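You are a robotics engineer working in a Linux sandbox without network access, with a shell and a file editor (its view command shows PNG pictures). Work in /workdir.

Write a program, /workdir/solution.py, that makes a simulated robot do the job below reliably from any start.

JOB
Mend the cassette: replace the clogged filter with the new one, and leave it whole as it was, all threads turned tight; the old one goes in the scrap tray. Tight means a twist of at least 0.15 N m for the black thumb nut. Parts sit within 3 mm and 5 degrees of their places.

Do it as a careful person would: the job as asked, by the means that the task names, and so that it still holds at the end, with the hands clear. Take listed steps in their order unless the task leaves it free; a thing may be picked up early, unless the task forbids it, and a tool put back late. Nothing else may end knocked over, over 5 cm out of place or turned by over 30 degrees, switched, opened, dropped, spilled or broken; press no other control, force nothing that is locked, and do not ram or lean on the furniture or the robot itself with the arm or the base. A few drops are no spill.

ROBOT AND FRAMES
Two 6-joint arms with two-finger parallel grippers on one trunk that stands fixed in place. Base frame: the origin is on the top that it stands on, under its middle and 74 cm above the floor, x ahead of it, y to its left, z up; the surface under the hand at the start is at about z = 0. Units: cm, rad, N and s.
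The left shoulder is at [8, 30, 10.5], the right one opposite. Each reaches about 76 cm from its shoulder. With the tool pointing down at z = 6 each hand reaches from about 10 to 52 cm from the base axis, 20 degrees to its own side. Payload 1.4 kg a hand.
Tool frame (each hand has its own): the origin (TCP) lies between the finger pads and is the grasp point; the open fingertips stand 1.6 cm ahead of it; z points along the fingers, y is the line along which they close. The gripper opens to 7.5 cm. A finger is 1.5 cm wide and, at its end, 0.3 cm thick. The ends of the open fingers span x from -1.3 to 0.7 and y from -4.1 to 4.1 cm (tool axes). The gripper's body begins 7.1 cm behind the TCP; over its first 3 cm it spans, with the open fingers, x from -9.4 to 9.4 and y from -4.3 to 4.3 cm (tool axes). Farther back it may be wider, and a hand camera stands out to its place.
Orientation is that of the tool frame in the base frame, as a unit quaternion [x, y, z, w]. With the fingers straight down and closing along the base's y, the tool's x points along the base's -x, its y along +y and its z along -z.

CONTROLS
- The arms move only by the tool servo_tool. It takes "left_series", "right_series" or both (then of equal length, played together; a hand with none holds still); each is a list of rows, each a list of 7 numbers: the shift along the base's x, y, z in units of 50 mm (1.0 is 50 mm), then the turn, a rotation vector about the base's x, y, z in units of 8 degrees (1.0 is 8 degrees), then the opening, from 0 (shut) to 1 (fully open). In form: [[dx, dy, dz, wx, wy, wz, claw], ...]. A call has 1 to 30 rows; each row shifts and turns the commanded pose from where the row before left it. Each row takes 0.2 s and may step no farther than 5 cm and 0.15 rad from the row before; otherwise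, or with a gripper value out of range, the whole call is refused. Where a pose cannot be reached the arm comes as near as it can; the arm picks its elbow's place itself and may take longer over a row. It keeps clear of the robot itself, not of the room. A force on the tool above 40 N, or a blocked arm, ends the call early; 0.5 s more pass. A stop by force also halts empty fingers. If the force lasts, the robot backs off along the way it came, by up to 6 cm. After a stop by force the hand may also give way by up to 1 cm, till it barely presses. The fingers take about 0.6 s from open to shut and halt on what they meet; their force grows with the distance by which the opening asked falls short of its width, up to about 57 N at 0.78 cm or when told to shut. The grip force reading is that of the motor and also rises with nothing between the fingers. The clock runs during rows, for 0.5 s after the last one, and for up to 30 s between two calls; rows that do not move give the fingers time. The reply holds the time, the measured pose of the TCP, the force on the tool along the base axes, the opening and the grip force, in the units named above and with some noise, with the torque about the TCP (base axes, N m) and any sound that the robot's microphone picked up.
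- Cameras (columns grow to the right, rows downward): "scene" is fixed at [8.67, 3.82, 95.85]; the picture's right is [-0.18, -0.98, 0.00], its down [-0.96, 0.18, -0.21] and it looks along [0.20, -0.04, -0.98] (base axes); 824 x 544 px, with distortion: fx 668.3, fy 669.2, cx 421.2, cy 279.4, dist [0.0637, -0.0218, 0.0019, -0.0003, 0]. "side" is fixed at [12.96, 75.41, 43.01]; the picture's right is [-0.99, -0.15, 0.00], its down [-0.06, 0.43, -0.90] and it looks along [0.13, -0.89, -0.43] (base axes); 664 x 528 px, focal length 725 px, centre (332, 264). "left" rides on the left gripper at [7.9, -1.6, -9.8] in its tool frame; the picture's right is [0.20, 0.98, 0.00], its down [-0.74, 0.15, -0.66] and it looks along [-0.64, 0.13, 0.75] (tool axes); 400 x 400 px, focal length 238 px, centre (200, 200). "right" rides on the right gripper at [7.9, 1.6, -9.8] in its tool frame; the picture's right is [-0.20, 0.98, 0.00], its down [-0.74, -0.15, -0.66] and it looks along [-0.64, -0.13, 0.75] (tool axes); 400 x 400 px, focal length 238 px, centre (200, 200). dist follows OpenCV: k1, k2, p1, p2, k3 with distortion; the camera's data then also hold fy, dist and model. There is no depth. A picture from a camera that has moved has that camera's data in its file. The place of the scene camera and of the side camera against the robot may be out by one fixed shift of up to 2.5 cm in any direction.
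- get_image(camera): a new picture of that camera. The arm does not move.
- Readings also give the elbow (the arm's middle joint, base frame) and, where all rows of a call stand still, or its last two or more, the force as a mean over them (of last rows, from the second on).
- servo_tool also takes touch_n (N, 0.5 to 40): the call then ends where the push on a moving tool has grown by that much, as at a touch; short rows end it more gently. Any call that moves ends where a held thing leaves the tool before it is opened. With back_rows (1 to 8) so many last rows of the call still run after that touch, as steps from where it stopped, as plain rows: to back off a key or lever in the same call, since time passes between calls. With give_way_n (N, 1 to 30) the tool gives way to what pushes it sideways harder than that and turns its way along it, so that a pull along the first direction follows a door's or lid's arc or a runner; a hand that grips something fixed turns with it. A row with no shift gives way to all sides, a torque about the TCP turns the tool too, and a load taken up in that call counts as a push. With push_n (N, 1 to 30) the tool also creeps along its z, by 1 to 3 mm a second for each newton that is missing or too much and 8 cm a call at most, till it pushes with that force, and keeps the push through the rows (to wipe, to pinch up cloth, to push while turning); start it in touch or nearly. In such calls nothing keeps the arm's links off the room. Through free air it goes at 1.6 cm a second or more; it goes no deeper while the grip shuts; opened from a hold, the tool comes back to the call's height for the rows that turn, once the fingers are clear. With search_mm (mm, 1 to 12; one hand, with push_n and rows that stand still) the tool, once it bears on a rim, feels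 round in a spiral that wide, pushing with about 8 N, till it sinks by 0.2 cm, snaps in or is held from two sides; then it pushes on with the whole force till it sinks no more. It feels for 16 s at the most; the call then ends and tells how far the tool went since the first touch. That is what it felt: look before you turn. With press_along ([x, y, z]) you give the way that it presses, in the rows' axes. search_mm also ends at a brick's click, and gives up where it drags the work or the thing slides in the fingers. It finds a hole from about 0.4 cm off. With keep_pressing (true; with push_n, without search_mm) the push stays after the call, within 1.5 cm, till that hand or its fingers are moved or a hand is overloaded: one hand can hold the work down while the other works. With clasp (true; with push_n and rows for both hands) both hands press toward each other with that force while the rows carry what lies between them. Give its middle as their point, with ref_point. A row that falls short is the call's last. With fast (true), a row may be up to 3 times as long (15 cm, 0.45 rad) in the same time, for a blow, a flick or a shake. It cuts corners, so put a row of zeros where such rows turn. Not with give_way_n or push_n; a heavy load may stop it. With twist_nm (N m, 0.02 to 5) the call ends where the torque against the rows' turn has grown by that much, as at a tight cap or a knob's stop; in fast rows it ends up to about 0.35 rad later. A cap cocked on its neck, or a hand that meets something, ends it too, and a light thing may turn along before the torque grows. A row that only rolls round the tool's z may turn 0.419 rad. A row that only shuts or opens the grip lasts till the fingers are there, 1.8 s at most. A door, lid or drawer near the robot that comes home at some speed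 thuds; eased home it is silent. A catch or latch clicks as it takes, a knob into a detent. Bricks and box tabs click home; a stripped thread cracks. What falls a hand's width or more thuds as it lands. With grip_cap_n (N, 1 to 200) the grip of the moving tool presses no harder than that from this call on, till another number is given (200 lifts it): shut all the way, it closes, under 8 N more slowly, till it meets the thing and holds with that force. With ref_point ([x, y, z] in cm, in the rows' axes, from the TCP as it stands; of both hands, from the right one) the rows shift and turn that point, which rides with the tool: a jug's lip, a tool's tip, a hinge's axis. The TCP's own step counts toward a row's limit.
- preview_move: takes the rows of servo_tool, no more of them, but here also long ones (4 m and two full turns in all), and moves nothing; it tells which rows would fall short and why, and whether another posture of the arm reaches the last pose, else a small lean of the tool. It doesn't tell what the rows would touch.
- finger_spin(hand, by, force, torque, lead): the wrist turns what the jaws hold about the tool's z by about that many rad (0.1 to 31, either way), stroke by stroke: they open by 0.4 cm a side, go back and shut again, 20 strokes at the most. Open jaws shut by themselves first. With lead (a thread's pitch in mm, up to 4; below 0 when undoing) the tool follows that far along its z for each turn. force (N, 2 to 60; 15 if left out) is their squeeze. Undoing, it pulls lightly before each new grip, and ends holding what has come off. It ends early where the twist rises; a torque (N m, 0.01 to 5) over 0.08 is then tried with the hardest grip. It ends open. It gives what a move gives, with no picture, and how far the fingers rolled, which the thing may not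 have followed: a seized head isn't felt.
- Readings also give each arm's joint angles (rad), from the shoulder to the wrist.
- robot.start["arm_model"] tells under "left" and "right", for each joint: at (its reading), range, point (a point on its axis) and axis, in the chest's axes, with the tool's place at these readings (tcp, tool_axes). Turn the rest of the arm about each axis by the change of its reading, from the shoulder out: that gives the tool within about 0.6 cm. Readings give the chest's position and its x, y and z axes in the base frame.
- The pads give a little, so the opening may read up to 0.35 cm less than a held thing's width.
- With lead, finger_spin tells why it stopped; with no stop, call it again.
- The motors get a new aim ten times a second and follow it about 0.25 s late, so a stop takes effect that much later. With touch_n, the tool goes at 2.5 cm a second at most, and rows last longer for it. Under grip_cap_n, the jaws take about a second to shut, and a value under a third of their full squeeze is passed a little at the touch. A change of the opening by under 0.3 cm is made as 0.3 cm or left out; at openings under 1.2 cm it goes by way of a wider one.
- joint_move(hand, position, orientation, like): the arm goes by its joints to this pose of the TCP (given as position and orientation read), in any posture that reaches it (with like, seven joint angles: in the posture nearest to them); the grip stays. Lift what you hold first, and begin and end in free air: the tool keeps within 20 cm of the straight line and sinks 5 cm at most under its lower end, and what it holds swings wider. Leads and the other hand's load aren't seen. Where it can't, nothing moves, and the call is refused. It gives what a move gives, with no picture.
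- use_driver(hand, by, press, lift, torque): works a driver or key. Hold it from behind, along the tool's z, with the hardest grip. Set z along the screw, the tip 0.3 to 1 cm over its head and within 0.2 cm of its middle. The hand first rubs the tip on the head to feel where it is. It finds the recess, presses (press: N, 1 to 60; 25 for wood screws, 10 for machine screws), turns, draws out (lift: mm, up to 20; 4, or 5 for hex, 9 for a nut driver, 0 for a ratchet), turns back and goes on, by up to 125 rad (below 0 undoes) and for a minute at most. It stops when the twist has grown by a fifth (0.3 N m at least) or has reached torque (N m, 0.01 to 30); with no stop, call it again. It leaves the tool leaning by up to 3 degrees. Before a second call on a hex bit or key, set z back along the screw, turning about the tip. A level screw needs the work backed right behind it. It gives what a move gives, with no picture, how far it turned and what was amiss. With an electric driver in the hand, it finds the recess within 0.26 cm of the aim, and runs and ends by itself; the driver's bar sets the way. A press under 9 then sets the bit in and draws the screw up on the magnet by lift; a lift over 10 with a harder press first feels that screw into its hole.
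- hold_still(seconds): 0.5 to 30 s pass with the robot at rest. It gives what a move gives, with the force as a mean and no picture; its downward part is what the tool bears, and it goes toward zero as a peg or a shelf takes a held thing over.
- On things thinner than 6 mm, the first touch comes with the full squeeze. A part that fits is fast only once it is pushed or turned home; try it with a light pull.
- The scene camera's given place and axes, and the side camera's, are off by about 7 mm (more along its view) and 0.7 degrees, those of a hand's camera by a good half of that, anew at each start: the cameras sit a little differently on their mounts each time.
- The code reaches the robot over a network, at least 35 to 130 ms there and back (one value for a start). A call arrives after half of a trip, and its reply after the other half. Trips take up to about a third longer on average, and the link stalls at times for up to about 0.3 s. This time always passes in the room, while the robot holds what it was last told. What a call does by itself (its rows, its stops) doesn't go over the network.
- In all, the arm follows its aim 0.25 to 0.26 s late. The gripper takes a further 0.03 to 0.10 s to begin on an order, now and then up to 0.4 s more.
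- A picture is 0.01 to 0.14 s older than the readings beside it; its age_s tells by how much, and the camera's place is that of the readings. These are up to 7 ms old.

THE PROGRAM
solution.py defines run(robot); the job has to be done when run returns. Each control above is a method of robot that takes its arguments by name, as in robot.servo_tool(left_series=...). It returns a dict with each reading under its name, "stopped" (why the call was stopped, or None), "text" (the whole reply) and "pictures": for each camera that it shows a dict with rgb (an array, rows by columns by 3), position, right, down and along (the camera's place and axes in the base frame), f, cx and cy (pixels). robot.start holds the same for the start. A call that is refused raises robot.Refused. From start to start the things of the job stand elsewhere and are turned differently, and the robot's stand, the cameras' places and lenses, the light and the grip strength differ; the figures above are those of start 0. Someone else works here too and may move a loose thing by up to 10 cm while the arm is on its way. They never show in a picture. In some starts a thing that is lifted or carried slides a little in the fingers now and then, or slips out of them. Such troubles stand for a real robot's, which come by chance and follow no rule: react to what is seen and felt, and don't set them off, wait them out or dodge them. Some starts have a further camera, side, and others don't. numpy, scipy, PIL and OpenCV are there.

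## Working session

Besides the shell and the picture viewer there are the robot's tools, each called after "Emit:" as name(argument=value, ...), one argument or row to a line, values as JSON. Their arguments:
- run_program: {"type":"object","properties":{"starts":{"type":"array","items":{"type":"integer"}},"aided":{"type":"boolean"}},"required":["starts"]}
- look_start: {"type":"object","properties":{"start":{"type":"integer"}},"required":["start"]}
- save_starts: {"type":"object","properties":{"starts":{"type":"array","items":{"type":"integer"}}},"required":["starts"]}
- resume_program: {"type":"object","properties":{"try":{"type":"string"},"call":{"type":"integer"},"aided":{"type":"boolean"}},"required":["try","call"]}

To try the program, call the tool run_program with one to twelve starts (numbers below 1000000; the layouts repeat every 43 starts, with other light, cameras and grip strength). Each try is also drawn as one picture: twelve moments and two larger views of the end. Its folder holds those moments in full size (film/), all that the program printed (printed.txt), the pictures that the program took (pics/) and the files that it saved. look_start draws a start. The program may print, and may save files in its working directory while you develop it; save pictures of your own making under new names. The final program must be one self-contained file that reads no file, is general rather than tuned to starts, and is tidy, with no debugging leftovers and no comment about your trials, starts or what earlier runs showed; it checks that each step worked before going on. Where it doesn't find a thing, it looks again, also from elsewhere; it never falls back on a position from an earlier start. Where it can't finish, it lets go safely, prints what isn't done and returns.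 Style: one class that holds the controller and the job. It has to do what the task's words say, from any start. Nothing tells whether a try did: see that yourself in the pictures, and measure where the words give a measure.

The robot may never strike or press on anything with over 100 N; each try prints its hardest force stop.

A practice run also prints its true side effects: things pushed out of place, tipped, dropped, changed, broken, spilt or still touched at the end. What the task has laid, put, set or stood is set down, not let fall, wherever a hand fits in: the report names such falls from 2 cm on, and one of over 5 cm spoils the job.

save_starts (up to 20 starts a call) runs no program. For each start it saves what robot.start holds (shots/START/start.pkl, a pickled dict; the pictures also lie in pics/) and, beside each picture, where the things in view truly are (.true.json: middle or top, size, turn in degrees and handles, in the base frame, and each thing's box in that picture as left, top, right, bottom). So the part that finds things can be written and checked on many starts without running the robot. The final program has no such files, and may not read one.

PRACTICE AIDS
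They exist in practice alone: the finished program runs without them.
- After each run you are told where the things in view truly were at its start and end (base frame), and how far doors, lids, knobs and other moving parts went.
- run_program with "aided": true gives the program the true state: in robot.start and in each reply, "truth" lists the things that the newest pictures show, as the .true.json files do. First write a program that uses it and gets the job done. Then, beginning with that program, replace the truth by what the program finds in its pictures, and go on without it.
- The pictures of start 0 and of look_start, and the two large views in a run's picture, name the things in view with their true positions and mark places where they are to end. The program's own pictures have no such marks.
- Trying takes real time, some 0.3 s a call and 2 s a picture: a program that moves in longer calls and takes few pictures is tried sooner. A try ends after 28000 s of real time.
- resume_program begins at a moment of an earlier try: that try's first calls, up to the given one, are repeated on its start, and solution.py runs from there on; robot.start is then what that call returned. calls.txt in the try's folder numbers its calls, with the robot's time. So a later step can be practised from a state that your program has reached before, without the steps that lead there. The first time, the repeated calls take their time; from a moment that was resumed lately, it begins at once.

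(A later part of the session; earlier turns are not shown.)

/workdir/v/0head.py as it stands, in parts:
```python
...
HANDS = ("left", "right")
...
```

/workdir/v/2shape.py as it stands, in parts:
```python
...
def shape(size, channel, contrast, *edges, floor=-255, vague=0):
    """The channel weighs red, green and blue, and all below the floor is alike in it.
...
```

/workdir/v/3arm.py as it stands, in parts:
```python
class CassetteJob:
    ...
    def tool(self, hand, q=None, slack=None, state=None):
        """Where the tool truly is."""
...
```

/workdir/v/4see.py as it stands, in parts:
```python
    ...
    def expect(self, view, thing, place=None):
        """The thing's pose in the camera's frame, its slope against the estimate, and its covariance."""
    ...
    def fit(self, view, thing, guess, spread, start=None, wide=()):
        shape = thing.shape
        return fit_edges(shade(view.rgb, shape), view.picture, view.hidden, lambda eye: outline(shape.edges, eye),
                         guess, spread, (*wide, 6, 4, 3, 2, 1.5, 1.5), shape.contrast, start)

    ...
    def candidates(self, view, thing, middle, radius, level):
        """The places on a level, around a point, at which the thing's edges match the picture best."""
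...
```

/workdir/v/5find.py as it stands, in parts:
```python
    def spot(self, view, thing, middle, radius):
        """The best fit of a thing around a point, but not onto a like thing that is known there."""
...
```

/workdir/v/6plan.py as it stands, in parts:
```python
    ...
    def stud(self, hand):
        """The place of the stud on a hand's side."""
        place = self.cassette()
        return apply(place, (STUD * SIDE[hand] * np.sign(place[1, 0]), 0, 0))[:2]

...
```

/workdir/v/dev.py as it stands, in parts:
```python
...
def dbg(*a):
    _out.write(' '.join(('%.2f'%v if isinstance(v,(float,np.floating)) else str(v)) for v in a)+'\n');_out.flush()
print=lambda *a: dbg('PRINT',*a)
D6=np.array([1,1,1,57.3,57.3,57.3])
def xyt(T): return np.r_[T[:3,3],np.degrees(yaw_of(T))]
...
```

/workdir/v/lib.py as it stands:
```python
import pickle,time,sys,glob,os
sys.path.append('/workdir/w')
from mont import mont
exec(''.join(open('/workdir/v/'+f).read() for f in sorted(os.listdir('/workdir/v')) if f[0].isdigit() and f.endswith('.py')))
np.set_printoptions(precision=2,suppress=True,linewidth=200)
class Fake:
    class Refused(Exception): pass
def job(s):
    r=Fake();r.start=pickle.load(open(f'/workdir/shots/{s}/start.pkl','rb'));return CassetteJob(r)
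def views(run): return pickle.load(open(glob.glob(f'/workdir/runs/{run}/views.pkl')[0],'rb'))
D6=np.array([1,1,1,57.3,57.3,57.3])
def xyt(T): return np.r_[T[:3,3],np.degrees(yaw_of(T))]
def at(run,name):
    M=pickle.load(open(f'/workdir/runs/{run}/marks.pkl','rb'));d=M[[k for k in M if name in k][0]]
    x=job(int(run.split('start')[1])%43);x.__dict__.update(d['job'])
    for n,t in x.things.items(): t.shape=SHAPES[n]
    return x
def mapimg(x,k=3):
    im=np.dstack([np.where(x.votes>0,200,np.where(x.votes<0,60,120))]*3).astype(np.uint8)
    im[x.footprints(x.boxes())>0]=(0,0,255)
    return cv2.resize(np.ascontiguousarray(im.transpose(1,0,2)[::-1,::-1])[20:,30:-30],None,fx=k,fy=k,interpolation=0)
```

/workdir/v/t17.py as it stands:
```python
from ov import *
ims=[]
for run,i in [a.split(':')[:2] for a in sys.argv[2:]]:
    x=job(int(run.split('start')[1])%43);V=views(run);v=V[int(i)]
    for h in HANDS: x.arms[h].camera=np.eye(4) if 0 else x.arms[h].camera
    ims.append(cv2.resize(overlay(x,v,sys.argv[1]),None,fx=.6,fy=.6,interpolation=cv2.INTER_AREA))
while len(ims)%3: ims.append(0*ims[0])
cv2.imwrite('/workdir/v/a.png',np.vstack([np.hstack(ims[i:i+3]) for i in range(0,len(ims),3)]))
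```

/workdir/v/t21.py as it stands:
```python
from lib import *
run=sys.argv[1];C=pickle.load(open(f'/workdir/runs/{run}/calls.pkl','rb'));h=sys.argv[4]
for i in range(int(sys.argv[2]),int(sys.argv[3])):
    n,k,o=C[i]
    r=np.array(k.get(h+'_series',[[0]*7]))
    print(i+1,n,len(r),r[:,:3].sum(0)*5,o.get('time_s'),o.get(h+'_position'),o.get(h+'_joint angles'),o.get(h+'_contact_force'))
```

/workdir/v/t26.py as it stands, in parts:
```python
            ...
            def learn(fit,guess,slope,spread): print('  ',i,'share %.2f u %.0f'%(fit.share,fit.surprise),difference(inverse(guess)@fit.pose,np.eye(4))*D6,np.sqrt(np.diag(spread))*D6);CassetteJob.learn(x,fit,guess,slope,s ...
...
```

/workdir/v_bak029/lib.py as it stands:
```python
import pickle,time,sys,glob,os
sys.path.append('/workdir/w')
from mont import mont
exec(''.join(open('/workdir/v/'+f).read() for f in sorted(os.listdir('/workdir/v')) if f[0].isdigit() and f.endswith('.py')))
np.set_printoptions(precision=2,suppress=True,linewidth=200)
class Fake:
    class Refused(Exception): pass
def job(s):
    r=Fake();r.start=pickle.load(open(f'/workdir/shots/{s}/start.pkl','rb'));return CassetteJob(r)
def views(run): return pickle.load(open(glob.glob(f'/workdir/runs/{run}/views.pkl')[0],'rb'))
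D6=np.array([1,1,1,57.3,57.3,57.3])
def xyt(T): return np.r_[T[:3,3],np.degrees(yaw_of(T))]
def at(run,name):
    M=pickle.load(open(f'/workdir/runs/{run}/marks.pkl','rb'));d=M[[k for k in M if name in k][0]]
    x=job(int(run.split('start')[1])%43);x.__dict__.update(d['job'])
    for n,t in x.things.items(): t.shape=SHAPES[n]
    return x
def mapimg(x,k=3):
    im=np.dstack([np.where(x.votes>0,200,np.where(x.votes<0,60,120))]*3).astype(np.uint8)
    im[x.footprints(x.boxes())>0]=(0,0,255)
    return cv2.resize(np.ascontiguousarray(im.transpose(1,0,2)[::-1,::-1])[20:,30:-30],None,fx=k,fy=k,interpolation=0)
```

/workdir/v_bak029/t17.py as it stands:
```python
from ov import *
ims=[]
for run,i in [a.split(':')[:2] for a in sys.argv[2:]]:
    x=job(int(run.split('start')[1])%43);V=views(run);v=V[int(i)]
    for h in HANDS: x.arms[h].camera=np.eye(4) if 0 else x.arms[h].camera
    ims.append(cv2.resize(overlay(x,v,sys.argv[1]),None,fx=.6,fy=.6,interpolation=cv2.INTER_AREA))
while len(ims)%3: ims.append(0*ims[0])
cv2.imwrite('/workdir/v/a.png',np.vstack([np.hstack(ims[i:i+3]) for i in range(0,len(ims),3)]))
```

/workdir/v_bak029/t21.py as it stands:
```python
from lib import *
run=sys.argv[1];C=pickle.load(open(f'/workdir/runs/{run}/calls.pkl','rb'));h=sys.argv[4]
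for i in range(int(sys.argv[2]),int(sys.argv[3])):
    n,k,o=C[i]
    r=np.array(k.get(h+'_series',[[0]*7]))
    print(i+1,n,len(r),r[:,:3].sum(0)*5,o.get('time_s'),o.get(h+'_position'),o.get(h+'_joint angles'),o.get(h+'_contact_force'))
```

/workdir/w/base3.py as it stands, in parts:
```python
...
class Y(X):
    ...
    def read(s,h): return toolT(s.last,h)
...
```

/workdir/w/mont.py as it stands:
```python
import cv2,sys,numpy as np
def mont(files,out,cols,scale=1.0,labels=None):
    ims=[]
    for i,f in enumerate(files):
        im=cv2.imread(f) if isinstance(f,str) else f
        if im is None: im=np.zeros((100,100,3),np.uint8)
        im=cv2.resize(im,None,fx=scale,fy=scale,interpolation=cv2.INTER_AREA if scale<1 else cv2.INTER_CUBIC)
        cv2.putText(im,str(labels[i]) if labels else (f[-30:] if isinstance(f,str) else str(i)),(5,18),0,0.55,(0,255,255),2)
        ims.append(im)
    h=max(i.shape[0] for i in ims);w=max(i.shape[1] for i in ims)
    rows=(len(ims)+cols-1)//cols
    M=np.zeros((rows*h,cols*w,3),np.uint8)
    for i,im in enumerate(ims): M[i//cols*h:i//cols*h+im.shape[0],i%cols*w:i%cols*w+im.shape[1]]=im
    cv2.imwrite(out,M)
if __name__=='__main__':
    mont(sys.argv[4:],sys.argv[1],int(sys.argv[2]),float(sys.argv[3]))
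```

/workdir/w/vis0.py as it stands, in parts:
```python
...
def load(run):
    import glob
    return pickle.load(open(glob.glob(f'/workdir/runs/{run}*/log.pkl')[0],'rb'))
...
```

View /workdir/v/a.png

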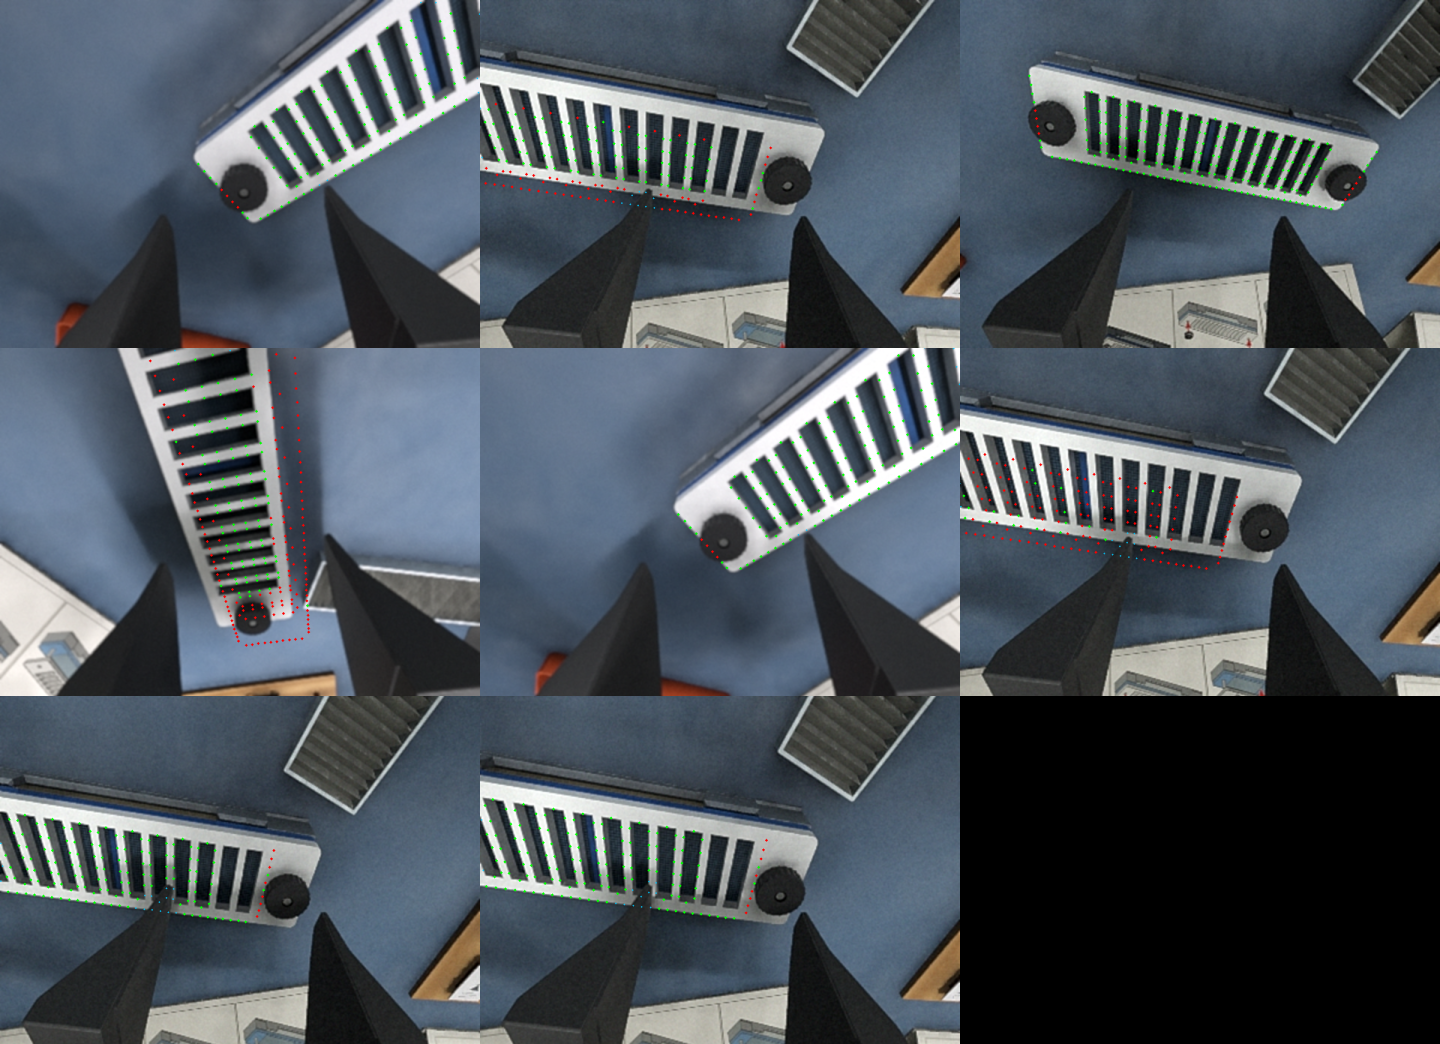

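```bash
cd /workdir/v && cat ov.py; cat > t27.py <<'E'
from ov import *
run=sys.argv[1];V=views(run);x=job(int(run.split('start')[1])%43)
M=pickle.load(open(f'/workdir/runs/{run}/marks.pkl','rb'));d=list(M.values())[0]['job']
for h in HANDS: x.arms[h]=d['arms'][h]
for i in map(int,sys.argv[2:]):
    v=V[i];x.state=v['state'].copy();t=x.things['grille']
    view=SimpleNamespace(hand=v['hand'],picture=v['picture'],rgb=v['picture']['rgb'],q=v['q'],slack=v['slack'],hidden=v['hidden'])
    print(i,'state',x.state[t.slot],v['truth']['grille']['centre'])
    for place in x.candidates(view,t,x.state[t.slot][:2],12,t.level):
        g,_,sp=x.expect(view,t,place)
        f=x.fit(view,t,g,sp+np.diag([1,1,0,0,0,.07])**2)
        print('  ',xyt(place),'%.2f %.2f %.1f'%(f.share,f.shown.mean(),f.surprise),f.change*D6)
    f=x.spot(view,t,x.state[t.slot][:2],12);print('  spot',xyt(f.place),f.share,f.shown.mean())
E
python3 t27.py 033_start39 13 14; python3 t17.py grille 033_start39:12 033_start39:13 033_start39:14
```

```text
from t12 import *
def overlay(x,v,n,T=None,spread=None,crop=None,k=2):
    w=V2(v);g=x.things[n];x.state=v['state'].copy();g.level=v['levels'][n]
    if T is None: T=inverse(v['eye'])@x.place_of(g)
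    f=x.fit(w,g,T,np.diag([.15,.15,.05,.005,.005,.01])**2 if spread is None else spread)
    im=cv2.resize(w.rgb[...,::-1],None,fx=k,fy=k,interpolation=cv2.INTER_CUBIC)
    pts=project(w.picture,apply(f.pose,outline(g.shape.edges,inverse(f.pose)[:3,3])[0]))*k+(k-1)/2
    for p,sh,m in zip(pts,f.shown,f.matched): cv2.circle(im,tuple(np.rint(p).astype(int)),2 if sh else 1,(255,200,0) if not sh else (0,255,0) if m else (0,0,255),-1)
    print(n,'shown %.2f share %.2f'%(f.shown.mean(),f.share),f.change*[1,1,1,57,57,57])
    return im[:290*k] if crop is None else im[crop[1]*k:crop[3]*k,crop[0]*k:crop[2]*k]
def inhand(x,v,n,**k):
    x.arms[v['hand']].held=None;x.reading=dict(x.reading);x.reading[v['hand']+'_finger_gap']=v['gap']
    v=dict(v,hidden=x.blind_spots(v['hand'],False)>0)
    return overlay(x,v,n,inverse(v['eye'])@v['tool']@v['grasp'],**k)
13 state [32.   -8.46 -1.33] [33.4, -8.6, 3.9]
   [ 33.4  -10.06   3.5  103.13] 0.49 1.00 3.1 [ 0.68  0.11  0.58 -2.78 -1.6   1.12]
   [ 33.8  -11.46   3.5  103.13] 0.88 1.00 3.2 [ 0.47  0.2   0.67 -2.12  1.95 -0.05]
   [ 34.   -12.86   3.5  103.13] 0.51 1.00 3.0 [ 0.98  0.05  0.62 -2.54 -1.5   1.09]
   [ 34.4  -14.26   3.5  103.13] 0.84 0.94 4.6 [ 0.66  0.16  0.75 -2.1   2.42 -0.19]
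  spot [ 33.52 -11.11   4.14 -77.11] 0.9280575539568345 0.9928571428571429
14 state [32.54 -9.86 -1.35] [33.4, -8.6, 3.9]
   [ 31.94  -6.26   3.5  103.13] 0.98 1.00 1.0 [-0.15  0.06 -0.13  0.1  -1.44  0.14]
   [ 31.54  -5.06   3.5  103.13] 0.86 1.00 1.0 [-0.1  -0.05 -0.09  0.16 -1.44  0.14]
   [ 32.14  -7.66   3.5  103.13] 0.86 1.00 0.9 [-0.04 -0.06 -0.16  0.12 -1.46  0.14]
   [ 31.34  -3.86   3.5  103.13] 0.80 1.00 0.9 [-0.02  0.03 -0.06  0.12 -1.43  0.15]
  spot [ 31.91  -6.42   3.37 -76.73] 0.9796747967479674 1.0
grille shown 1.00 share 0.98 [ 0.04  0.04  0.08  0.11 -0.2   0.04]
grille shown 1.00 share 0.21 [-0.06 -0.07 -0.    0.06 -0.16 -0.23]
grille shown 1.00 share 0.79 [ 0.4   0.17 -0.21 -0.13  1.11  0.22]
```

View /workdir/v/a.png

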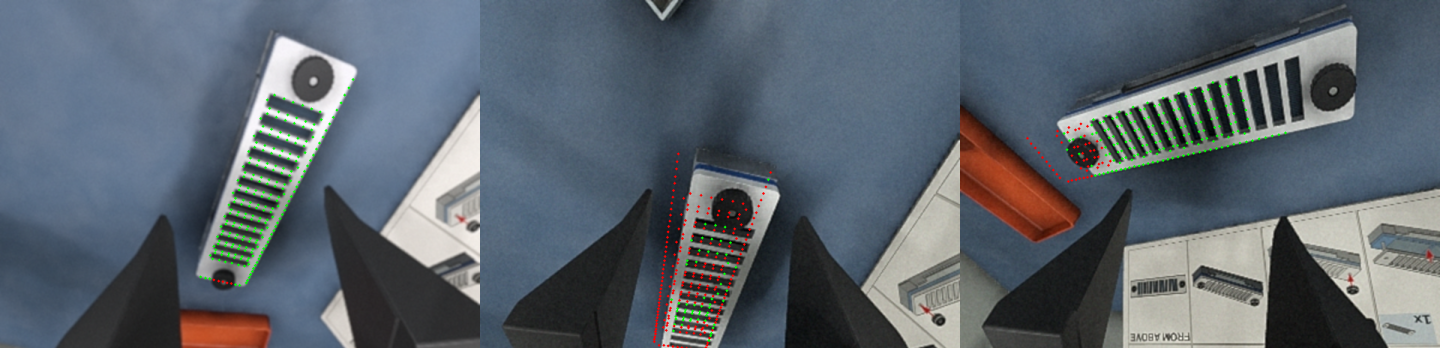

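```bash
cd /workdir/runs && awk '/MARK take off the right/{f=1} f' 033_start27/dbg.txt | cut -c1-170 | head -48; echo; awk '/MARK take off the screen/{f=1} f' 033_start23/dbg.txt | cut -c1-170 | head -20
```

```text
MARK take off the right nut call 269 t 535.60 cpu 15.93 22:40:21
park grille @ 269 535.60
 parking_place grille .. .. 1.20 .. -> [18.   -6.    0.   74.64]
 take grille .. .. @ 269 535.60
     learn 45 shown 0.91 share 1.00 u 1 [-0.08  0.02  0.02 -0.    0.09  0.68]
  recognise view grille -> 0.14
  grasp right [  29.49   -2.01    5.3  -104.8 ] 5.60 20 @ 272 541.40
   settle right [  29.49   -2.01    6.8  -104.8 ] 0.20 -> 0.11
   descend right [  29.49   -2.01    5.3  -104.8 ] 0.40 -> 0.01
   settle right [  29.49   -2.01    5.3  -104.8 ] 0.15 -> 0.04
   !! 281 559.20 {'stopped': 'stopped in row 5 (right hand): the held thing left the tool; the commanded pose is now the measured one'}
PRINT Trying again: the grille slipped out of the right hand.
park grille @ 285 565.00
 parking_place grille .. .. 1.20 .. -> [18.   -6.    0.   75.42]
 take grille .. .. @ 285 565.00
     learn 46 shown 0.92 share 1.00 u 5 [-0.13  0.1   3.49  0.2  -0.05 -0.14]
  recognise view grille -> 3.53
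     learn 47 shown 0.92 share 1.00 u 1 [ 0.01  0.01  0.01 -0.07 -0.   -0.08]
  recognise view grille -> 0.02
  grasp right [  29.52   -1.98    5.04 -104.77] 5.60 20 @ 290 571.10
   settle right [  29.52   -1.98    6.54 -104.77] 0.20 -> 0.03
   descend right [  29.52   -1.98    5.04 -104.77] 0.40 -> -0.02
   settle right [  29.52   -1.98    5.04 -104.77] 0.15 -> 0.07
    grasp 48 True [ 0.04 -0.03  0.   -0.02 -0.27 -0.1 ]
   grasp 49 True [-0.   -0.    0.01 -0.02  0.05 -0.01]
 set_down right [18.   -6.    0.   75.42] @ 302 590.40
    grasp 50 True [ 0.   -0.   -0.01  0.08 -0.03  0.  ]
  settle right [  17.96   -6.03    4.75 -104.48] 0.25 -> 0.13
  descend right [  17.96   -6.03    1.4  -104.48] 0.40 -> 0.93
PRINT Trying again: something is under the grille.
park grille @ 309 603.10
 parking_place grille .. .. 1.20 .. -> [18.   -6.    0.   75.43]
 take grille .. .. @ 309 603.10
   grasp 51 True [-0.01  0.    0.02 -0.12  0.3  -0.03]
 set_down right [18.   -6.    0.   75.43] @ 312 606.60
    grasp 52 True [ 0.   -0.   -0.01  0.07 -0.03 -0.01]
  settle right [  17.96   -6.03    4.74 -104.42] 0.25 -> 0.07
  descend right [  17.96   -6.03    1.39 -104.42] 0.40 -> 0.92
PRINT Trying again: something is under the grille.
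park grille @ 319 619.50
 parking_place grille .. .. 1.20 .. -> [18.   -6.    0.   75.52]
 take grille .. .. @ 319 619.50
   grasp 53 True [-0.01 -0.    0.02  0.06  0.33 -0.01]
 set_down right [18.   -6.    0.   75.52] @ 322 623.00
    grasp 54 True [ 0.    0.   -0.01  0.15 -0.03  0.02]
  settle right [  17.96   -6.04    4.73 -104.35] 0.25 -> 0.07
  descend right [  17.96   -6.04    1.38 -104.35] 0.40 -> 0.91
PRINT Trying again: something is under the grille.

MARK take off the screen call 333 t 658.80 cpu 19.88 22:42:07
discard clogged filter @ 333 658.80
  find tray @ 333 658.80
   locate right tray 1 @ 333 658.80
       learn 61 shown 0.92 share 0.96 u 3 [ 0.52 -0.25 -0.04 -0.73  0.94 -0.06]
    recognise view tray -> 0.27
 in_tray clogged filter -> False
 take clogged filter .. @ 335 662.50
  park clogged filter @ 335 662.50
   parking_place clogged filter .. .. 1.20 .. -> None
PRINT Trying again: there is no room to put the clogged filter down.
discard clogged filter @ 335 662.50
  find tray @ 335 662.50
   locate right tray 1 @ 335 662.50
       learn 62 shown 0.93 share 0.96 u 2 [ 0.19 -0.16 -0.07 -0.65  1.08 -0.02]
    recognise view tray -> 0.08
 in_tray clogged filter -> False
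 take clogged filter .. @ 337 666.50
  park clogged filter @ 337 666.50
   parking_place clogged filter .. .. 1.20 .. -> None
```

```bash
cd /workdir/v && cat > t28.py <<'E'
from lib import *
ims=[]
for run,name in [a.split(':') for a in sys.argv[1:]]:
    x=at(run,name);print(run,{h:a.bound for h,a in x.arms.items()})
    ims.append(mapimg(x,3))
    sc=cv2.imread(sorted(glob.glob(f'/workdir/runs/{run}/pics/*scene.png'))[0]) if glob.glob(f'/workdir/runs/{run}/pics/*scene.png') else None
    if sc is None: sc=pickle.load(open(f'/workdir/shots/{int(run.split("start")[1])%43}/start.pkl','rb'))['pictures']['scene']['rgb'][...,::-1]
    ims[-1]=np.hstack([ims[-1],cv2.resize(sc,(454,ims[-1].shape[0]))])
cv2.imwrite('a.png',np.vstack(ims))
E
python3 t28.py 033_start7:"right nut" 033_start23:screen 033_start18:screen
```

```text
033_start7 {'left': np.float64(56.5), 'right': np.float64(56.5)}
033_start23 {'left': np.float64(60.0), 'right': np.float64(64.0)}
033_start18 {'left': np.float64(56.0), 'right': np.float64(45.0)}
```

View /workdir/v/a.png

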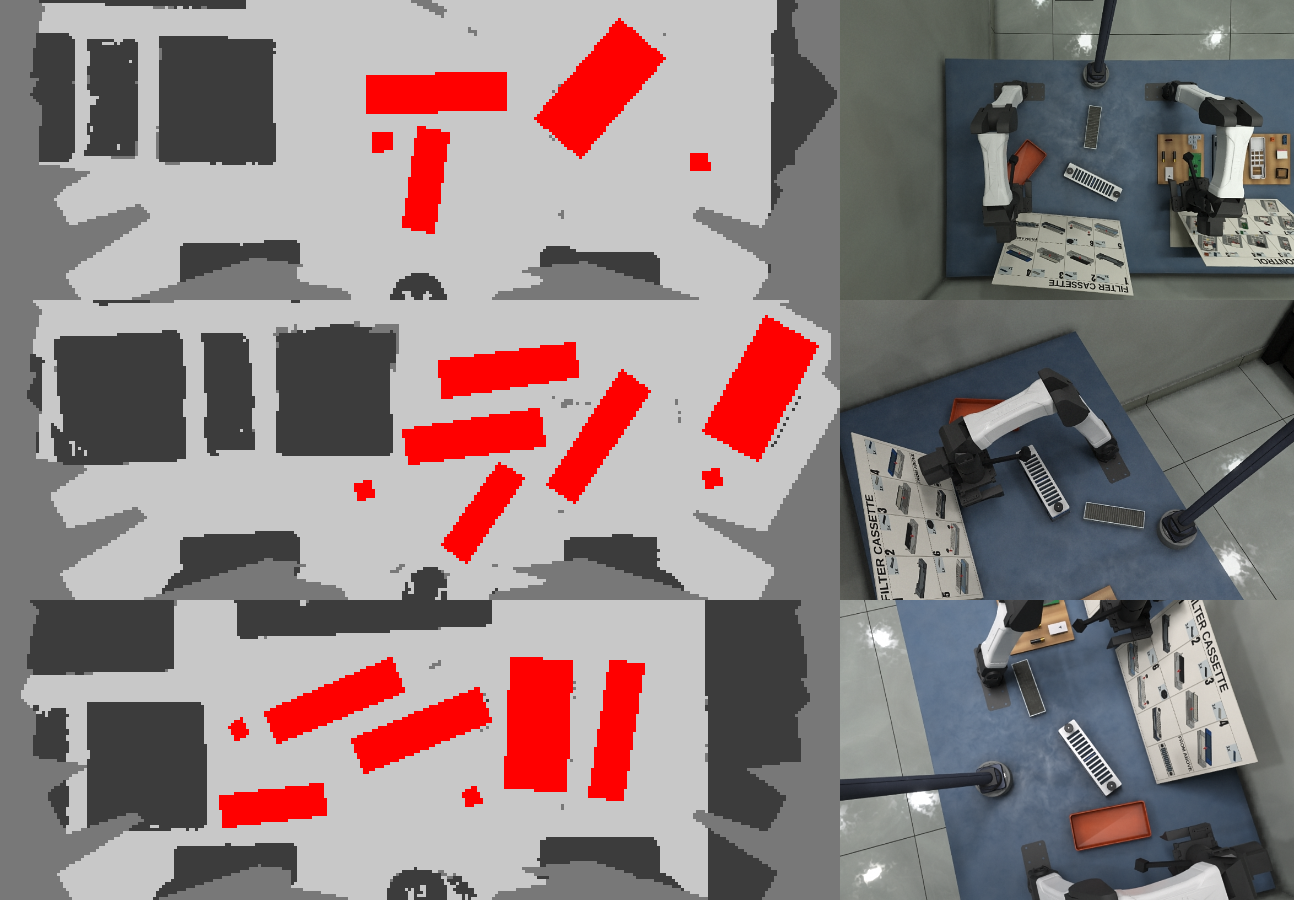

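```bash
cd /workdir/runs && grep -B14 -A3 "in the way of the right" 033_start18/dbg.txt | cut -c1-150; echo ....; grep -B22 -A1 "did not go home" 033_start37/dbg.txt | cut -c1-130 | head -75; echo ....; grep -B9 "not get its grip" 033_start5/dbg.txt | cut -c1-130
```

```text
       learn 59 shown 1.00 share 1.00 u 0 [ 0.07  0.08  0.05  1.13  0.3  -0.1 ]
    recognise view clogged filter -> 0.24
       learn 60 shown 1.00 share 0.96 u 5 [-0.01 -0.06  0.11  0.02 -0.14 -0.06]
    recognise view clogged filter -> 0.09
 in_tray clogged filter -> True
    truth [('casse', 27.8, -1.1, 2.8, -69.0, 0), ('dust ', 27.3, -33.5, 0.4, -9.0, 0), ('grill', 32.9, 13.3, 0.4, -69.0, 0), ('black', 28.5, 29.5, 0.7
MARK put the clogged filter in the scrap tray call 333 t 654.80 cpu 17.71 22:41:46
build_in new filter @ 333 654.80
 take new filter .. @ 333 654.80
     learn 61 shown 1.00 share 0.99 u 3 [ 0.33 -0.09 -0.2  -0.03 -0.28  0.5 ]
  recognise view new filter -> 0.29
  grasp right [ 16.06  19.26   2.12 -83.57] 5 20 @ 336 661.70
   !! 339 665.50 {'right hand out of reach, approached as far as the arm can': 'row 1 (row 1: the arm would meet the other arm; short by 0.6 cm and 0.
   !! 340 666.20 {'right hand out of reach, approached as far as the arm can': 'row 1 (row 1: the arm would meet the other arm; short by 1.3 cm and 0.
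PRINT Trying again: something is in the way of the right hand.
   !! 341 667.20 {'the left upper arm leant on something, up to 9 N': ''}
build_in new filter @ 344 672.00
 take new filter .. @ 344 672.00
....
    descend right [  29.02  -18.13    1.3  -141.89] -> 0.27
     grasp 94 True [-0.05 -0.05 -0.03  0.05  0.03  0.  ]
  locate right grille 2 @ 575 1116.20
     grasp 95 False [0. 0. 0. 0. 0. 0.]
      learn 95 shown 0.96 share 0.99 u 2 [ 0.09 -0.04 -0.01 -0.11 -0.12 -1.5 ]
   recognise view grille -> 0.27
     grasp 96 True [-0.05 -0.04 -0.03  0.03  0.02 -0.  ]
      learn 96 shown 0.79 share 0.97 u 4 [ 0.02 -0.02  0.06  0.03 -0.21 -0.07]
   recognise view grille -> 0.02
  guide_home right [ 21.31 -12.97   4.92 -80.7 ] 0.68 @ 579 1123.20
     grasp 97 True [ 0.02 -0.01 -0.01 -0.01  0.01  0.  ]
   settle right [ 21.42 -13.04   7.57 159.3 ] 0.08 -> 0.07
   descend right [ 21.42 -13.04   6.72 159.3 ] -> 0.62
      grasp 98 True [-0.    0.   -0.01 -0.03  0.01 -0.  ]
   sunk right [ 21.42 -13.04   6.72 159.3 ] 0.25 -> False
   stir right [ 21.42 -13.04   6.72 159.3 ] 0.25 @ 585 1133.10
       grasp 99 True [-0.    0.   -0.01 -0.03  0.01 -0.  ]
    sunk right [ 21.42 -13.04   6.72 159.3 ] 0.25 -> False
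       grasp 100 True [ 0.01  0.   -0.   -0.03  0.01 -0.  ]
    sunk right [ 21.42 -13.04   6.72 159.3 ] 0.25 -> False
       grasp 101 True [ 0.    0.   -0.01 -0.03  0.   -0.  ]
    sunk right [ 21.42 -13.04   6.72 159.3 ] 0.25 -> False
PRINT Trying again: the right nut did not go home.
screw_on right @ 592 1154.80
 start_nut right @ 592 1154.80
  take right nut .. .. @ 592 1154.80
  locate right grille 2 @ 592 1154.80
     grasp 102 False [0. 0. 0. 0. 0. 0.]
      learn 102 shown 0.96 share 0.99 u 1 [ 0.05  0.01 -0.03  0.03 -0.1  -0.04]
   recognise view grille -> 0.05
     grasp 103 True [ 0.    0.   -0.01 -0.02  0.01 -0.  ]
      learn 103 shown 0.79 share 0.97 u 6 [-0.09  0.04  0.01  0.1   0.03 -0.02]
   recognise view grille -> 0.06
  guide_home right [ 21.29 -12.98   4.92 -80.66] 0.68 @ 596 1161.20
     grasp 104 True [ 0.01  0.01 -0.   -0.03  0.01  0.  ]
   settle right [ 21.38 -13.03   7.6  159.34] 0.08 -> 0.05
   descend right [ 21.38 -13.03   6.75 159.34] -> 0.59
      grasp 105 True [-0.   -0.   -0.01 -0.02  0.01  0.  ]
   sunk right [ 21.38 -13.03   6.75 159.34] 0.25 -> False
   stir right [ 21.38 -13.03   6.75 159.34] 0.25 @ 605 1177.60
       grasp 106 True [ 0.    0.   -0.   -0.03  0.01 -0.  ]
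    sunk right [ 21.38 -13.03   6.75 159.34] 0.25 -> False
       grasp 107 True [-0.    0.   -0.   -0.02  0.01  0.  ]
    sunk right [ 21.38 -13.03   6.75 159.34] 0.25 -> False
       grasp 108 True [ 0.    0.   -0.   -0.02  0.01 -0.  ]
    sunk right [ 21.38 -13.03   6.75 159.34] 0.25 -> False
PRINT Trying again: the right nut did not go home.
screw_on right @ 612 1199.30
 start_nut right @ 612 1199.30
  take right nut .. .. @ 612 1199.30
  locate right grille 2 @ 612 1199.30
     grasp 109 False [0. 0. 0. 0. 0. 0.]
      learn 109 shown 0.98 share 1.00 u 0 [-0.01  0.05 -0.02  0.07  0.03  0.23]
   recognise view grille -> 0.07
     grasp 110 True [ 0.01  0.01 -0.   -0.02  0.    0.  ]
      learn 110 shown 0.82 share 0.98 u 6 [ 0.01 -0.    0.04  0.1  -0.11 -0.22]
   recognise view grille -> 0.02
  guide_home right [ 21.26 -12.97   4.92 -80.62] 0.68 @ 616 1205.80
     grasp 111 True [-0.    0.   -0.01 -0.02  0.01 -0.  ]
   settle right [ 21.33 -13.02   7.62 159.38] 0.08 -> 0.02
   descend right [ 21.33 -13.02   6.77 159.38] -> 0.54
      grasp 112 True [ 0.    0.   -0.   -0.02  0.01 -0.  ]
   sunk right [ 21.33 -13.02   6.77 159.38] 0.25 -> False
   stir right [ 21.33 -13.02   6.77 159.38] 0.25 @ 625 1222.20
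       grasp 113 True [ 0.    0.   -0.   -0.02  0.01 -0.  ]
    sunk right [ 21.33 -13.02   6.77 159.38] 0.25 -> False
       grasp 114 True [ 0.01  0.   -0.   -0.02  0.01 -0.  ]
    sunk right [ 21.33 -13.02   6.77 159.38] 0.25 -> False
       grasp 115 True [-0.    0.   -0.   -0.02  0.01  0.  ]
    sunk right [ 21.33 -13.02   6.77 159.38] 0.25 -> False
PRINT Trying again: the right nut did not go home.
screw_on right @ 632 1243.80
....
MARK tighten the left nut call 548 t 1061.70 cpu 20.87 22:50:04
screw_on right @ 548 1061.70
 start_nut right @ 548 1061.70
  take right nut .. .. @ 548 1061.70
      learn 93 shown 1.00 share 1.00 u 0 [-0.03  0.    0.    0.02 -0.    0.  ]
   recognise view right nut -> 0.03
   grasp right [  18.03   -9.04    1.55 -131.  ] 2.60 20 @ 552 1069.60
    settle right [  18.03   -9.04    3.05 -131.  ] 0.20 -> 0.15
    descend right [  18.03   -9.04    1.85 -131.  ] 0.40 -> 0.38
PRINT Trying again: the right hand did not get its grip.
screw_on right @ 562 1087.00
 start_nut right @ 562 1087.00
  take right nut .. .. @ 562 1087.00
      learn 94 shown 1.00 share 0.94 u 2 [ 0.06  0.01  0.02  0.02 -0.04 -0.01]
   recognise view right nut -> 0.02
   grasp right [  18.05   -9.04    1.55 -131.  ] 2.60 20 @ 565 1089.50
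    settle right [  18.05   -9.04    3.05 -131.  ] 0.20 -> 0.11
    descend right [  18.05   -9.04    1.85 -131.  ] 0.40 -> 0.44
PRINT Trying again: the right hand did not get its grip.
```

```bash
cd /workdir/v && cat > t29.py <<'E'
from lib import *
run=sys.argv[1];V=views(run)
ims=[]
for i in map(int,sys.argv[2:]):
    v=V[i];T=v['truth'];f=T['cassette frame'];c=np.array(f['centre'][:2]);a=np.radians(f['yaw']);st=[c+s*10*np.array([np.cos(a),np.sin(a)]) for s in (1,-1)]
    print(i,v['hand'],v['held'],'frame',f['centre'],f['yaw'],[(n['centre'],n['tilt'],min((np.array(n['centre'][:2])-s for s in st),key=np.linalg.norm)) for n in T['nuts']],'est',(v['tool']@v['grasp'])[:3,3] if v['held'] else '')
    ims.append(cv2.resize(v['picture']['rgb'][110:290,110:290,::-1],None,fx=2,fy=2,interpolation=cv2.INTER_CUBIC))
while len(ims)%4: ims.append(0*ims[0])
cv2.imwrite('a.png',np.vstack([np.hstack(ims[i:i+4]) for i in range(0,len(ims),4)]))
E
python3 t29.py 033_start37 97 98 99 101 104 105 118 119; grep -A14 "screw_on right @ 632" ../runs/033_start37/dbg.txt | cut -c1-120
```

```text
97 right right nut frame [26.3, -3.7, 2.8] -112.0 [([30.0, 5.6, 5.0], 0, array([-0.05,  0.03])), ([22.7, -13.1, 7.3], 2, array([ 0.15, -0.13]))] est [ 21.09 -13.04   6.78]
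98 right right nut frame [26.3, -3.7, 2.8] -112.0 [([30.0, 5.6, 5.0], 0, array([-0.05,  0.03])), ([22.9, -13.0, 6.3], 2, array([ 0.35, -0.03]))] est [ 21.31 -12.81   5.72]
99 right right nut frame [26.3, -3.7, 2.8] -112.0 [([30.0, 5.6, 5.0], 0, array([-0.05,  0.03])), ([22.8, -12.9, 6.3], 2, array([0.25, 0.07]))] est [ 21.2  -12.73   5.72]
101 right right nut frame [26.3, -3.7, 2.8] -112.0 [([30.0, 5.6, 5.0], 0, array([-0.05,  0.03])), ([22.7, -13.0, 6.3], 2, array([ 0.15, -0.03]))] est [ 21.21 -12.78   5.73]
104 right right nut frame [26.3, -3.7, 2.8] -112.0 [([30.0, 5.6, 5.0], 0, array([-0.05,  0.03])), ([22.9, -13.0, 7.4], 2, array([ 0.35, -0.03]))] est [ 21.36 -12.89   6.91]
105 right right nut frame [26.3, -3.7, 2.8] -112.0 [([30.0, 5.6, 5.0], 0, array([-0.05,  0.03])), ([22.9, -13.0, 6.3], 2, array([ 0.35, -0.03]))] est [ 21.31 -12.85   5.69]
118 right right nut frame [26.3, -3.7, 2.8] -112.0 [([30.0, 5.6, 5.0], 0, array([-0.05,  0.03])), ([22.6, -13.0, 7.4], 2, array([ 0.05, -0.03]))] est [ 21.11 -12.95   6.78]
119 right right nut frame [26.3, -3.7, 2.8] -112.0 [([30.0, 5.6, 5.0], 0, array([-0.05,  0.03])), ([22.7, -12.9, 6.3], 2, array([0.15, 0.07]))] est [ 21.19 -12.8    5.66]
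screw_on right @ 632 1243.80
 start_nut right @ 632 1243.80
  take right nut .. .. @ 632 1243.80
  locate right grille 2 @ 632 1243.80
     grasp 116 False [0. 0. 0. 0. 0. 0.]
      learn 116 shown 0.96 share 1.00 u 0 [-0.01 -0.03 -0.03  0.05  0.05 -0.1 ]
   recognise view grille -> 0.04
     grasp 117 True [ 0.    0.   -0.   -0.03 -0.01 -0.  ]
      learn 117 shown 0.83 share 0.98 u 2 [ 0.02  0.02  0.03  0.07 -0.1   0.02]
   recognise view grille -> 0.02
  guide_home right [ 21.26 -12.97   4.92 -80.59] 0.68 @ 636 1250.10
     grasp 118 True [ 0.   -0.   -0.01 -0.01  0.    0.  ]
   settle right [ 21.31 -13.01   7.65 159.4 ] 0.08 -> 0.04
   descend right [ 21.31 -13.01   6.8  159.4 ] -> 0.56
      grasp 119 True [ 0.    0.   -0.   -0.02  0.01 -0.  ]
```

View /workdir/v/a.png

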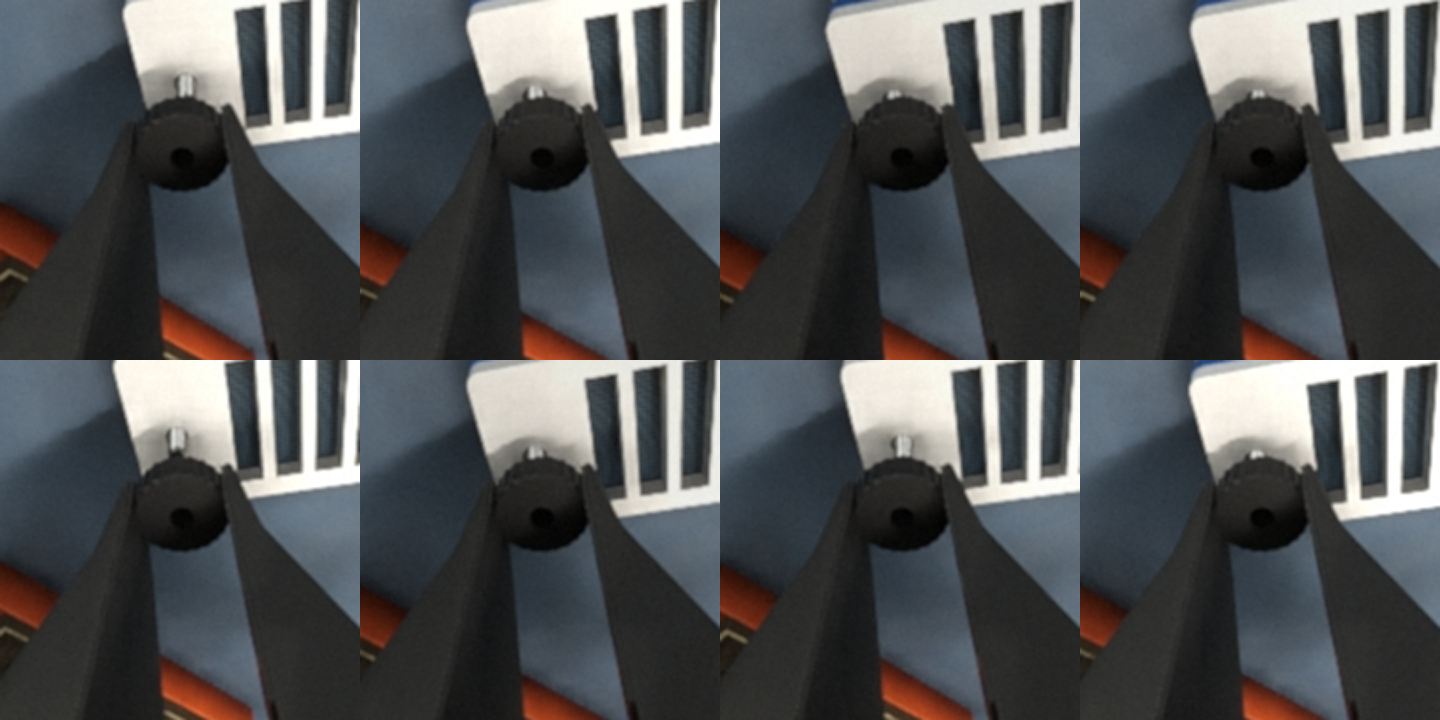

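```bash
cd /workdir/v && cat t12.py; cat > t30.py <<'E'
from lib import *
import re
for d in sorted(glob.glob('/workdir/runs/03[23]_start*')):
    run=os.path.basename(d);L=open(d+'/dbg.txt').read().split('\n');V=views(run)
    M=pickle.load(open(d+'/marks.pkl','rb'))
    if not any('grille' in k and 'put in' in k for k in M): continue
    x=at(run,'put in the grille');doubt=x.doubt.copy()
    for k,l in enumerate(L):
        if 'guide_home' in l and ' 4.92' in l:
            i=int(L[k+1].split()[1]);v=V[i];x.state=v['state'].copy();x.doubt=doubt.copy();g=x.stack[-1]
            sl=np.r_[g.slot];x.doubt[sl,:]=x.doubt[:,sl]=0;x.doubt[sl,sl]=np.array([.15,.15,.01])**2
            view=SimpleNamespace(hand=v['hand'],picture=v['picture'],rgb=v['picture']['rgb'],q=v['q'],slack=v['slack'],hidden=v['hidden'])
            def off(): return (x.tool(v['hand'],v['q'],v['slack'])@v['grasp'])[:2,3]-x.stud(v['hand'])
            a=off();gs,sp_,spr=x.expect(view,g);f=x.fit(view,g,gs,spr);x.learn(f,gs,sp_,spr);b=off()
            T=v['truth'];fr=T['cassette frame'];c=np.array(fr['centre'][:2]);an=np.radians(fr['yaw']);st=[c+s*10*np.array([np.cos(an),np.sin(an)]) for s in (1,-1)]
            n=max(T['nuts'],key=lambda n:n['centre'][2]);t=min((np.array(n['centre'][:2])-s for s in st),key=np.linalg.norm)
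            nxt=' '.join(L[k+2:k+16]).split('PRINT')[0].split('clamp')[0]
            print(run[4:],v['hand'],'shown %.2f share %.2f'%(f.shown.mean(),f.share),'err before',a-t,'after',b-t,'corr',b-a,'stirs',len(re.findall('0.25 -> False',nxt)))
E
python3 t30.py
```

```text
from lib import *
from lay import truth
def V2(v): return SimpleNamespace(hand=v['hand'],picture=v['picture'],rgb=v['picture']['rgb'],hidden=v['hidden'],q=v['q'],slack=v['slack'])
def tp(s,n):
    t=truth(s)[{'tray':'scrap tray'}.get(n,n)];return flat(*t['centre'][:2],np.radians(t['yaw']+(90 if 'tray' in n else 0)))
if __name__=='__main__':
  for s in map(int,sys.argv[2:]):
    x=job(s);V=views(f'{sys.argv[1]}_start{s}');x.things['grille'].level=3.5
    for n in('grille','new filter','tray'):
        g=x.things[n];T=tp(s,n);out=[];t0=time.time()
        for i,v in enumerate(V):
            if v.get('tag')!='survey': continue
            w=V2(v);eye=x.eye(w.hand,w.q,w.slack);mid=eye[:2,3]+eye[:2,2]*17
            best=None
            for c in x.candidates(w,g,mid,18,np.arange(0,np.pi,.07),.25,3):
                x.suppose(g,c,1,.07);guess,slope,spread=x.expect(w,g)
                f=x.fit(w,g,guess,spread,(6,4,3,2,1.5,1.5))
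                if best is None or f.matched.sum()>best[0].matched.sum(): best=f,c
            f,c=best;P=eye@f.pose
            out.append((f.matched.mean(),i,f.share,f.surprise,np.linalg.norm(c[:2,3]-T[:2,3]),np.degrees(wrap(yaw_of(c)-yaw_of(T),np.pi))))
        print(s,n,'%.1fs'%(time.time()-t0),' | '.join('m%.2f v%d s%.2f u%.0f d%.1f a%.0f'%o for o in sorted(out)[::-1][:5]))
start12 left shown 0.54 share 1.00 err before [-0.14 -0.03] after [-0.09  0.01] corr [0.05 0.04] stirs 0
start12 right shown 0.55 share 1.00 err before [0.02 0.05] after [-0.06  0.05] corr [-0.07  0.  ] stirs 0
start2 left shown 0.51 share 1.00 err before [-0.11  0.07] after [-0.03  0.13] corr [0.08 0.06] stirs 0
start2 right shown 0.57 share 1.00 err before [-0.08  0.09] after [-0.05  0.06] corr [ 0.03 -0.03] stirs 0
start26 left shown 0.54 share 0.99 err before [-0.09 -0.  ] after [-0.04  0.01] corr [0.06 0.01] stirs 0
start26 right shown 0.52 share 1.00 err before [-0.18 -0.03] after [-0.06 -0.03] corr [ 0.12 -0.  ] stirs 0
start16 left shown 0.56 share 1.00 err before [-0.02 -0.07] after [-0.03 -0.02] corr [-0.01  0.05] stirs 0
start16 right shown 0.52 share 1.00 err before [-0.05 -0.02] after [-0.09  0.01] corr [-0.05  0.03] stirs 0
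start18 left shown 0.58 share 0.99 err before [0.05 0.08] after [0.02 0.03] corr [-0.03 -0.04] stirs 0
start18 right shown 0.60 share 1.00 err before [-0.2  -0.04] after [-0.12 -0.03] corr [0.08 0.01] stirs 2
start19 left shown 0.58 share 1.00 err before [-0.14  0.03] after [-0.14  0.06] corr [-0.    0.02] stirs 0
start19 right shown 0.51 share 1.00 err before [-0.32  0.18] after [-0.23  0.16] corr [ 0.09 -0.03] stirs 0
start3 left shown 0.54 share 0.99 err before [-0.08 -0.1 ] after [-0.03  0.02] corr [0.05 0.12] stirs 0
start3 right shown 0.59 share 1.00 err before [-0.04  0.16] after [-0.03  0.14] corr [ 0.   -0.02] stirs 0
start33 left shown 0.52 share 1.00 err before [-0.27 -0.11] after [-0.23 -0.06] corr [0.04 0.05] stirs 4
start33 left shown 0.53 share 1.00 err before [-0.29 -0.05] after [-0.22  0.  ] corr [0.07 0.05] stirs 4
start33 left shown 0.53 share 1.00 err before [-0.28 -0.03] after [-0.27  0.05] corr [0.02 0.08] stirs 3
start33 right shown 0.60 share 1.00 err before [-0.18  0.02] after [-0.15  0.12] corr [0.03 0.1 ] stirs 0
start37 left shown 0.52 share 1.00 err before [-0.18  0.11] after [-0.16  0.09] corr [ 0.02 -0.02] stirs 0
start37 right shown 0.52 share 1.00 err before [-0.37  0.06] after [-0.29  0.12] corr [0.07 0.07] stirs 4
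start37 right shown 0.53 share 1.00 err before [-0.28  0.11] after [-0.21  0.14] corr [0.06 0.03] stirs 4
start37 right shown 0.54 share 1.00 err before [-0.3   0.02] after [-0.21  0.1 ] corr [0.09 0.08] stirs 4
start37 right shown 0.52 share 1.00 err before [-0.19  0.04] after [-0.18  0.1 ] corr [0.01 0.05] stirs 2
start5 left shown 0.55 share 1.00 err before [-0.17 -0.12] after [-0.1  -0.08] corr [0.07 0.04] stirs 0
start5 right shown 0.60 share 1.00 err before [-0.08 -0.08] after [-0.07 -0.09] corr [ 0.01 -0.02] stirs 0
start7 left shown 0.54 share 1.00 err before [-0.04  0.07] after [0.01 0.03] corr [ 0.05 -0.03] stirs 4
start7 left shown 0.55 share 0.99 err before [-0.12 -0.07] after [-0.15 -0.04] corr [-0.04  0.03] stirs 3
start8 left shown 0.55 share 1.00 err before [-0.19  0.05] after [-0.15  0.08] corr [0.04 0.03] stirs 2
start8 right shown 0.53 share 1.00 err before [-0.11  0.01] after [-0.17  0.01] corr [-0.05 -0.  ] stirs 0
```

```bash
cd /workdir/v && python3 - <<'E'
from lib import *
V=views('033_start5');x=at('033_start5','tighten the left')
ims=[cv2.resize(V[i]['picture']['rgb'][...,::-1],None,fx=1,fy=1) for i in (93,94,95)]
m=mapimg(x,3);m=cv2.resize(m,(1200,int(m.shape[0]*1200/m.shape[1])))
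cv2.imwrite('a.png',np.vstack([np.hstack(ims),m]))
E
python3 t21.py 033_start5 552 558 right; grep -A14 "screw_on right @ 57" ../runs/033_start5/dbg.txt | cut -c1-120
```

```text
553 servo_tool 2 [0. 0. 0.] 1070.8 [18.74, -9.38, 8.91] [1.002, 0.058, 0.0, 1.908, 1.171, 1.59, 0.159] [-0.5, 0.3, -0.1]
554 servo_tool 5 [-0.09  0.15 -5.71] 1072.4 [18.6, -9.17, 3.7] [1.009, 0.113, 0.0, 2.061, 0.963, 1.59, 0.171] [0.0, -0.3, 1.5]
555 servo_tool 8 [ 0.08  0.13 -0.1 ] 1074.6 [18.51, -9.15, 3.16] [1.009, 0.12, 0.0, 2.077, 0.941, 1.585, 0.168] [2.3, 3.2, 0.3]
556 servo_tool 8 [-0.28 -0.17  0.08] 1076.8 [18.32, -9.35, 3.19] [1.016, 0.124, 0.0, 2.073, 0.955, 1.593, 0.18] [-0.7, -0.1, -0.7]
557 servo_tool 8 [-0.12 -0.03  0.05] 1078.9 [18.23, -9.31, 3.3] [1.019, 0.122, 0.0, 2.072, 0.96, 1.593, 0.183] [1.2, -0.2, 0.6]
558 servo_tool 11 [-0.06 -0.04 -1.23] 1081.7 [18.01, -9.49, 2.44] [1.021, 0.131, 0.0, 2.1, 0.927, 1.592, 0.185] [-2.2, -1.9, 1.4]
screw_on right @ 574 1104.20
 start_nut right @ 574 1104.20
  take right nut .. .. @ 574 1104.20
      learn 95 shown 1.00 share 0.94 u 1 [ 0.03 -0.01 -0.01 -0.    0.01 -0.01]
   recognise view right nut -> 0.02
   grasp right [  18.07   -9.02    1.55 -101.  ] 2.60 20 @ 577 1107.50
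    settle right [  18.07   -9.02    3.05 -101.  ] 0.20 -> 0.13
    descend right [  18.07   -9.02    1.85 -101.  ] 0.40 -> 0.06
    settle right [  18.07   -9.02    1.85 -101.  ] 0.15 -> 0.09
    descend right [  18.07   -9.02    1.3  -101.  ] -> 0.32
     grasp 96 True [-0.07 -0.07 -0.04  0.12  0.02  0.  ]
  locate right grille 2 @ 588 1127.70
     grasp 97 True [ 0.02 -0.02 -0.01  0.03  0.    0.  ]
      learn 97 shown 0.92 share 0.98 u 13 [ 0.02  0.07 -0.04 -0.09 -0.02 -4.27]
   recognise view grille -> 0.65
```

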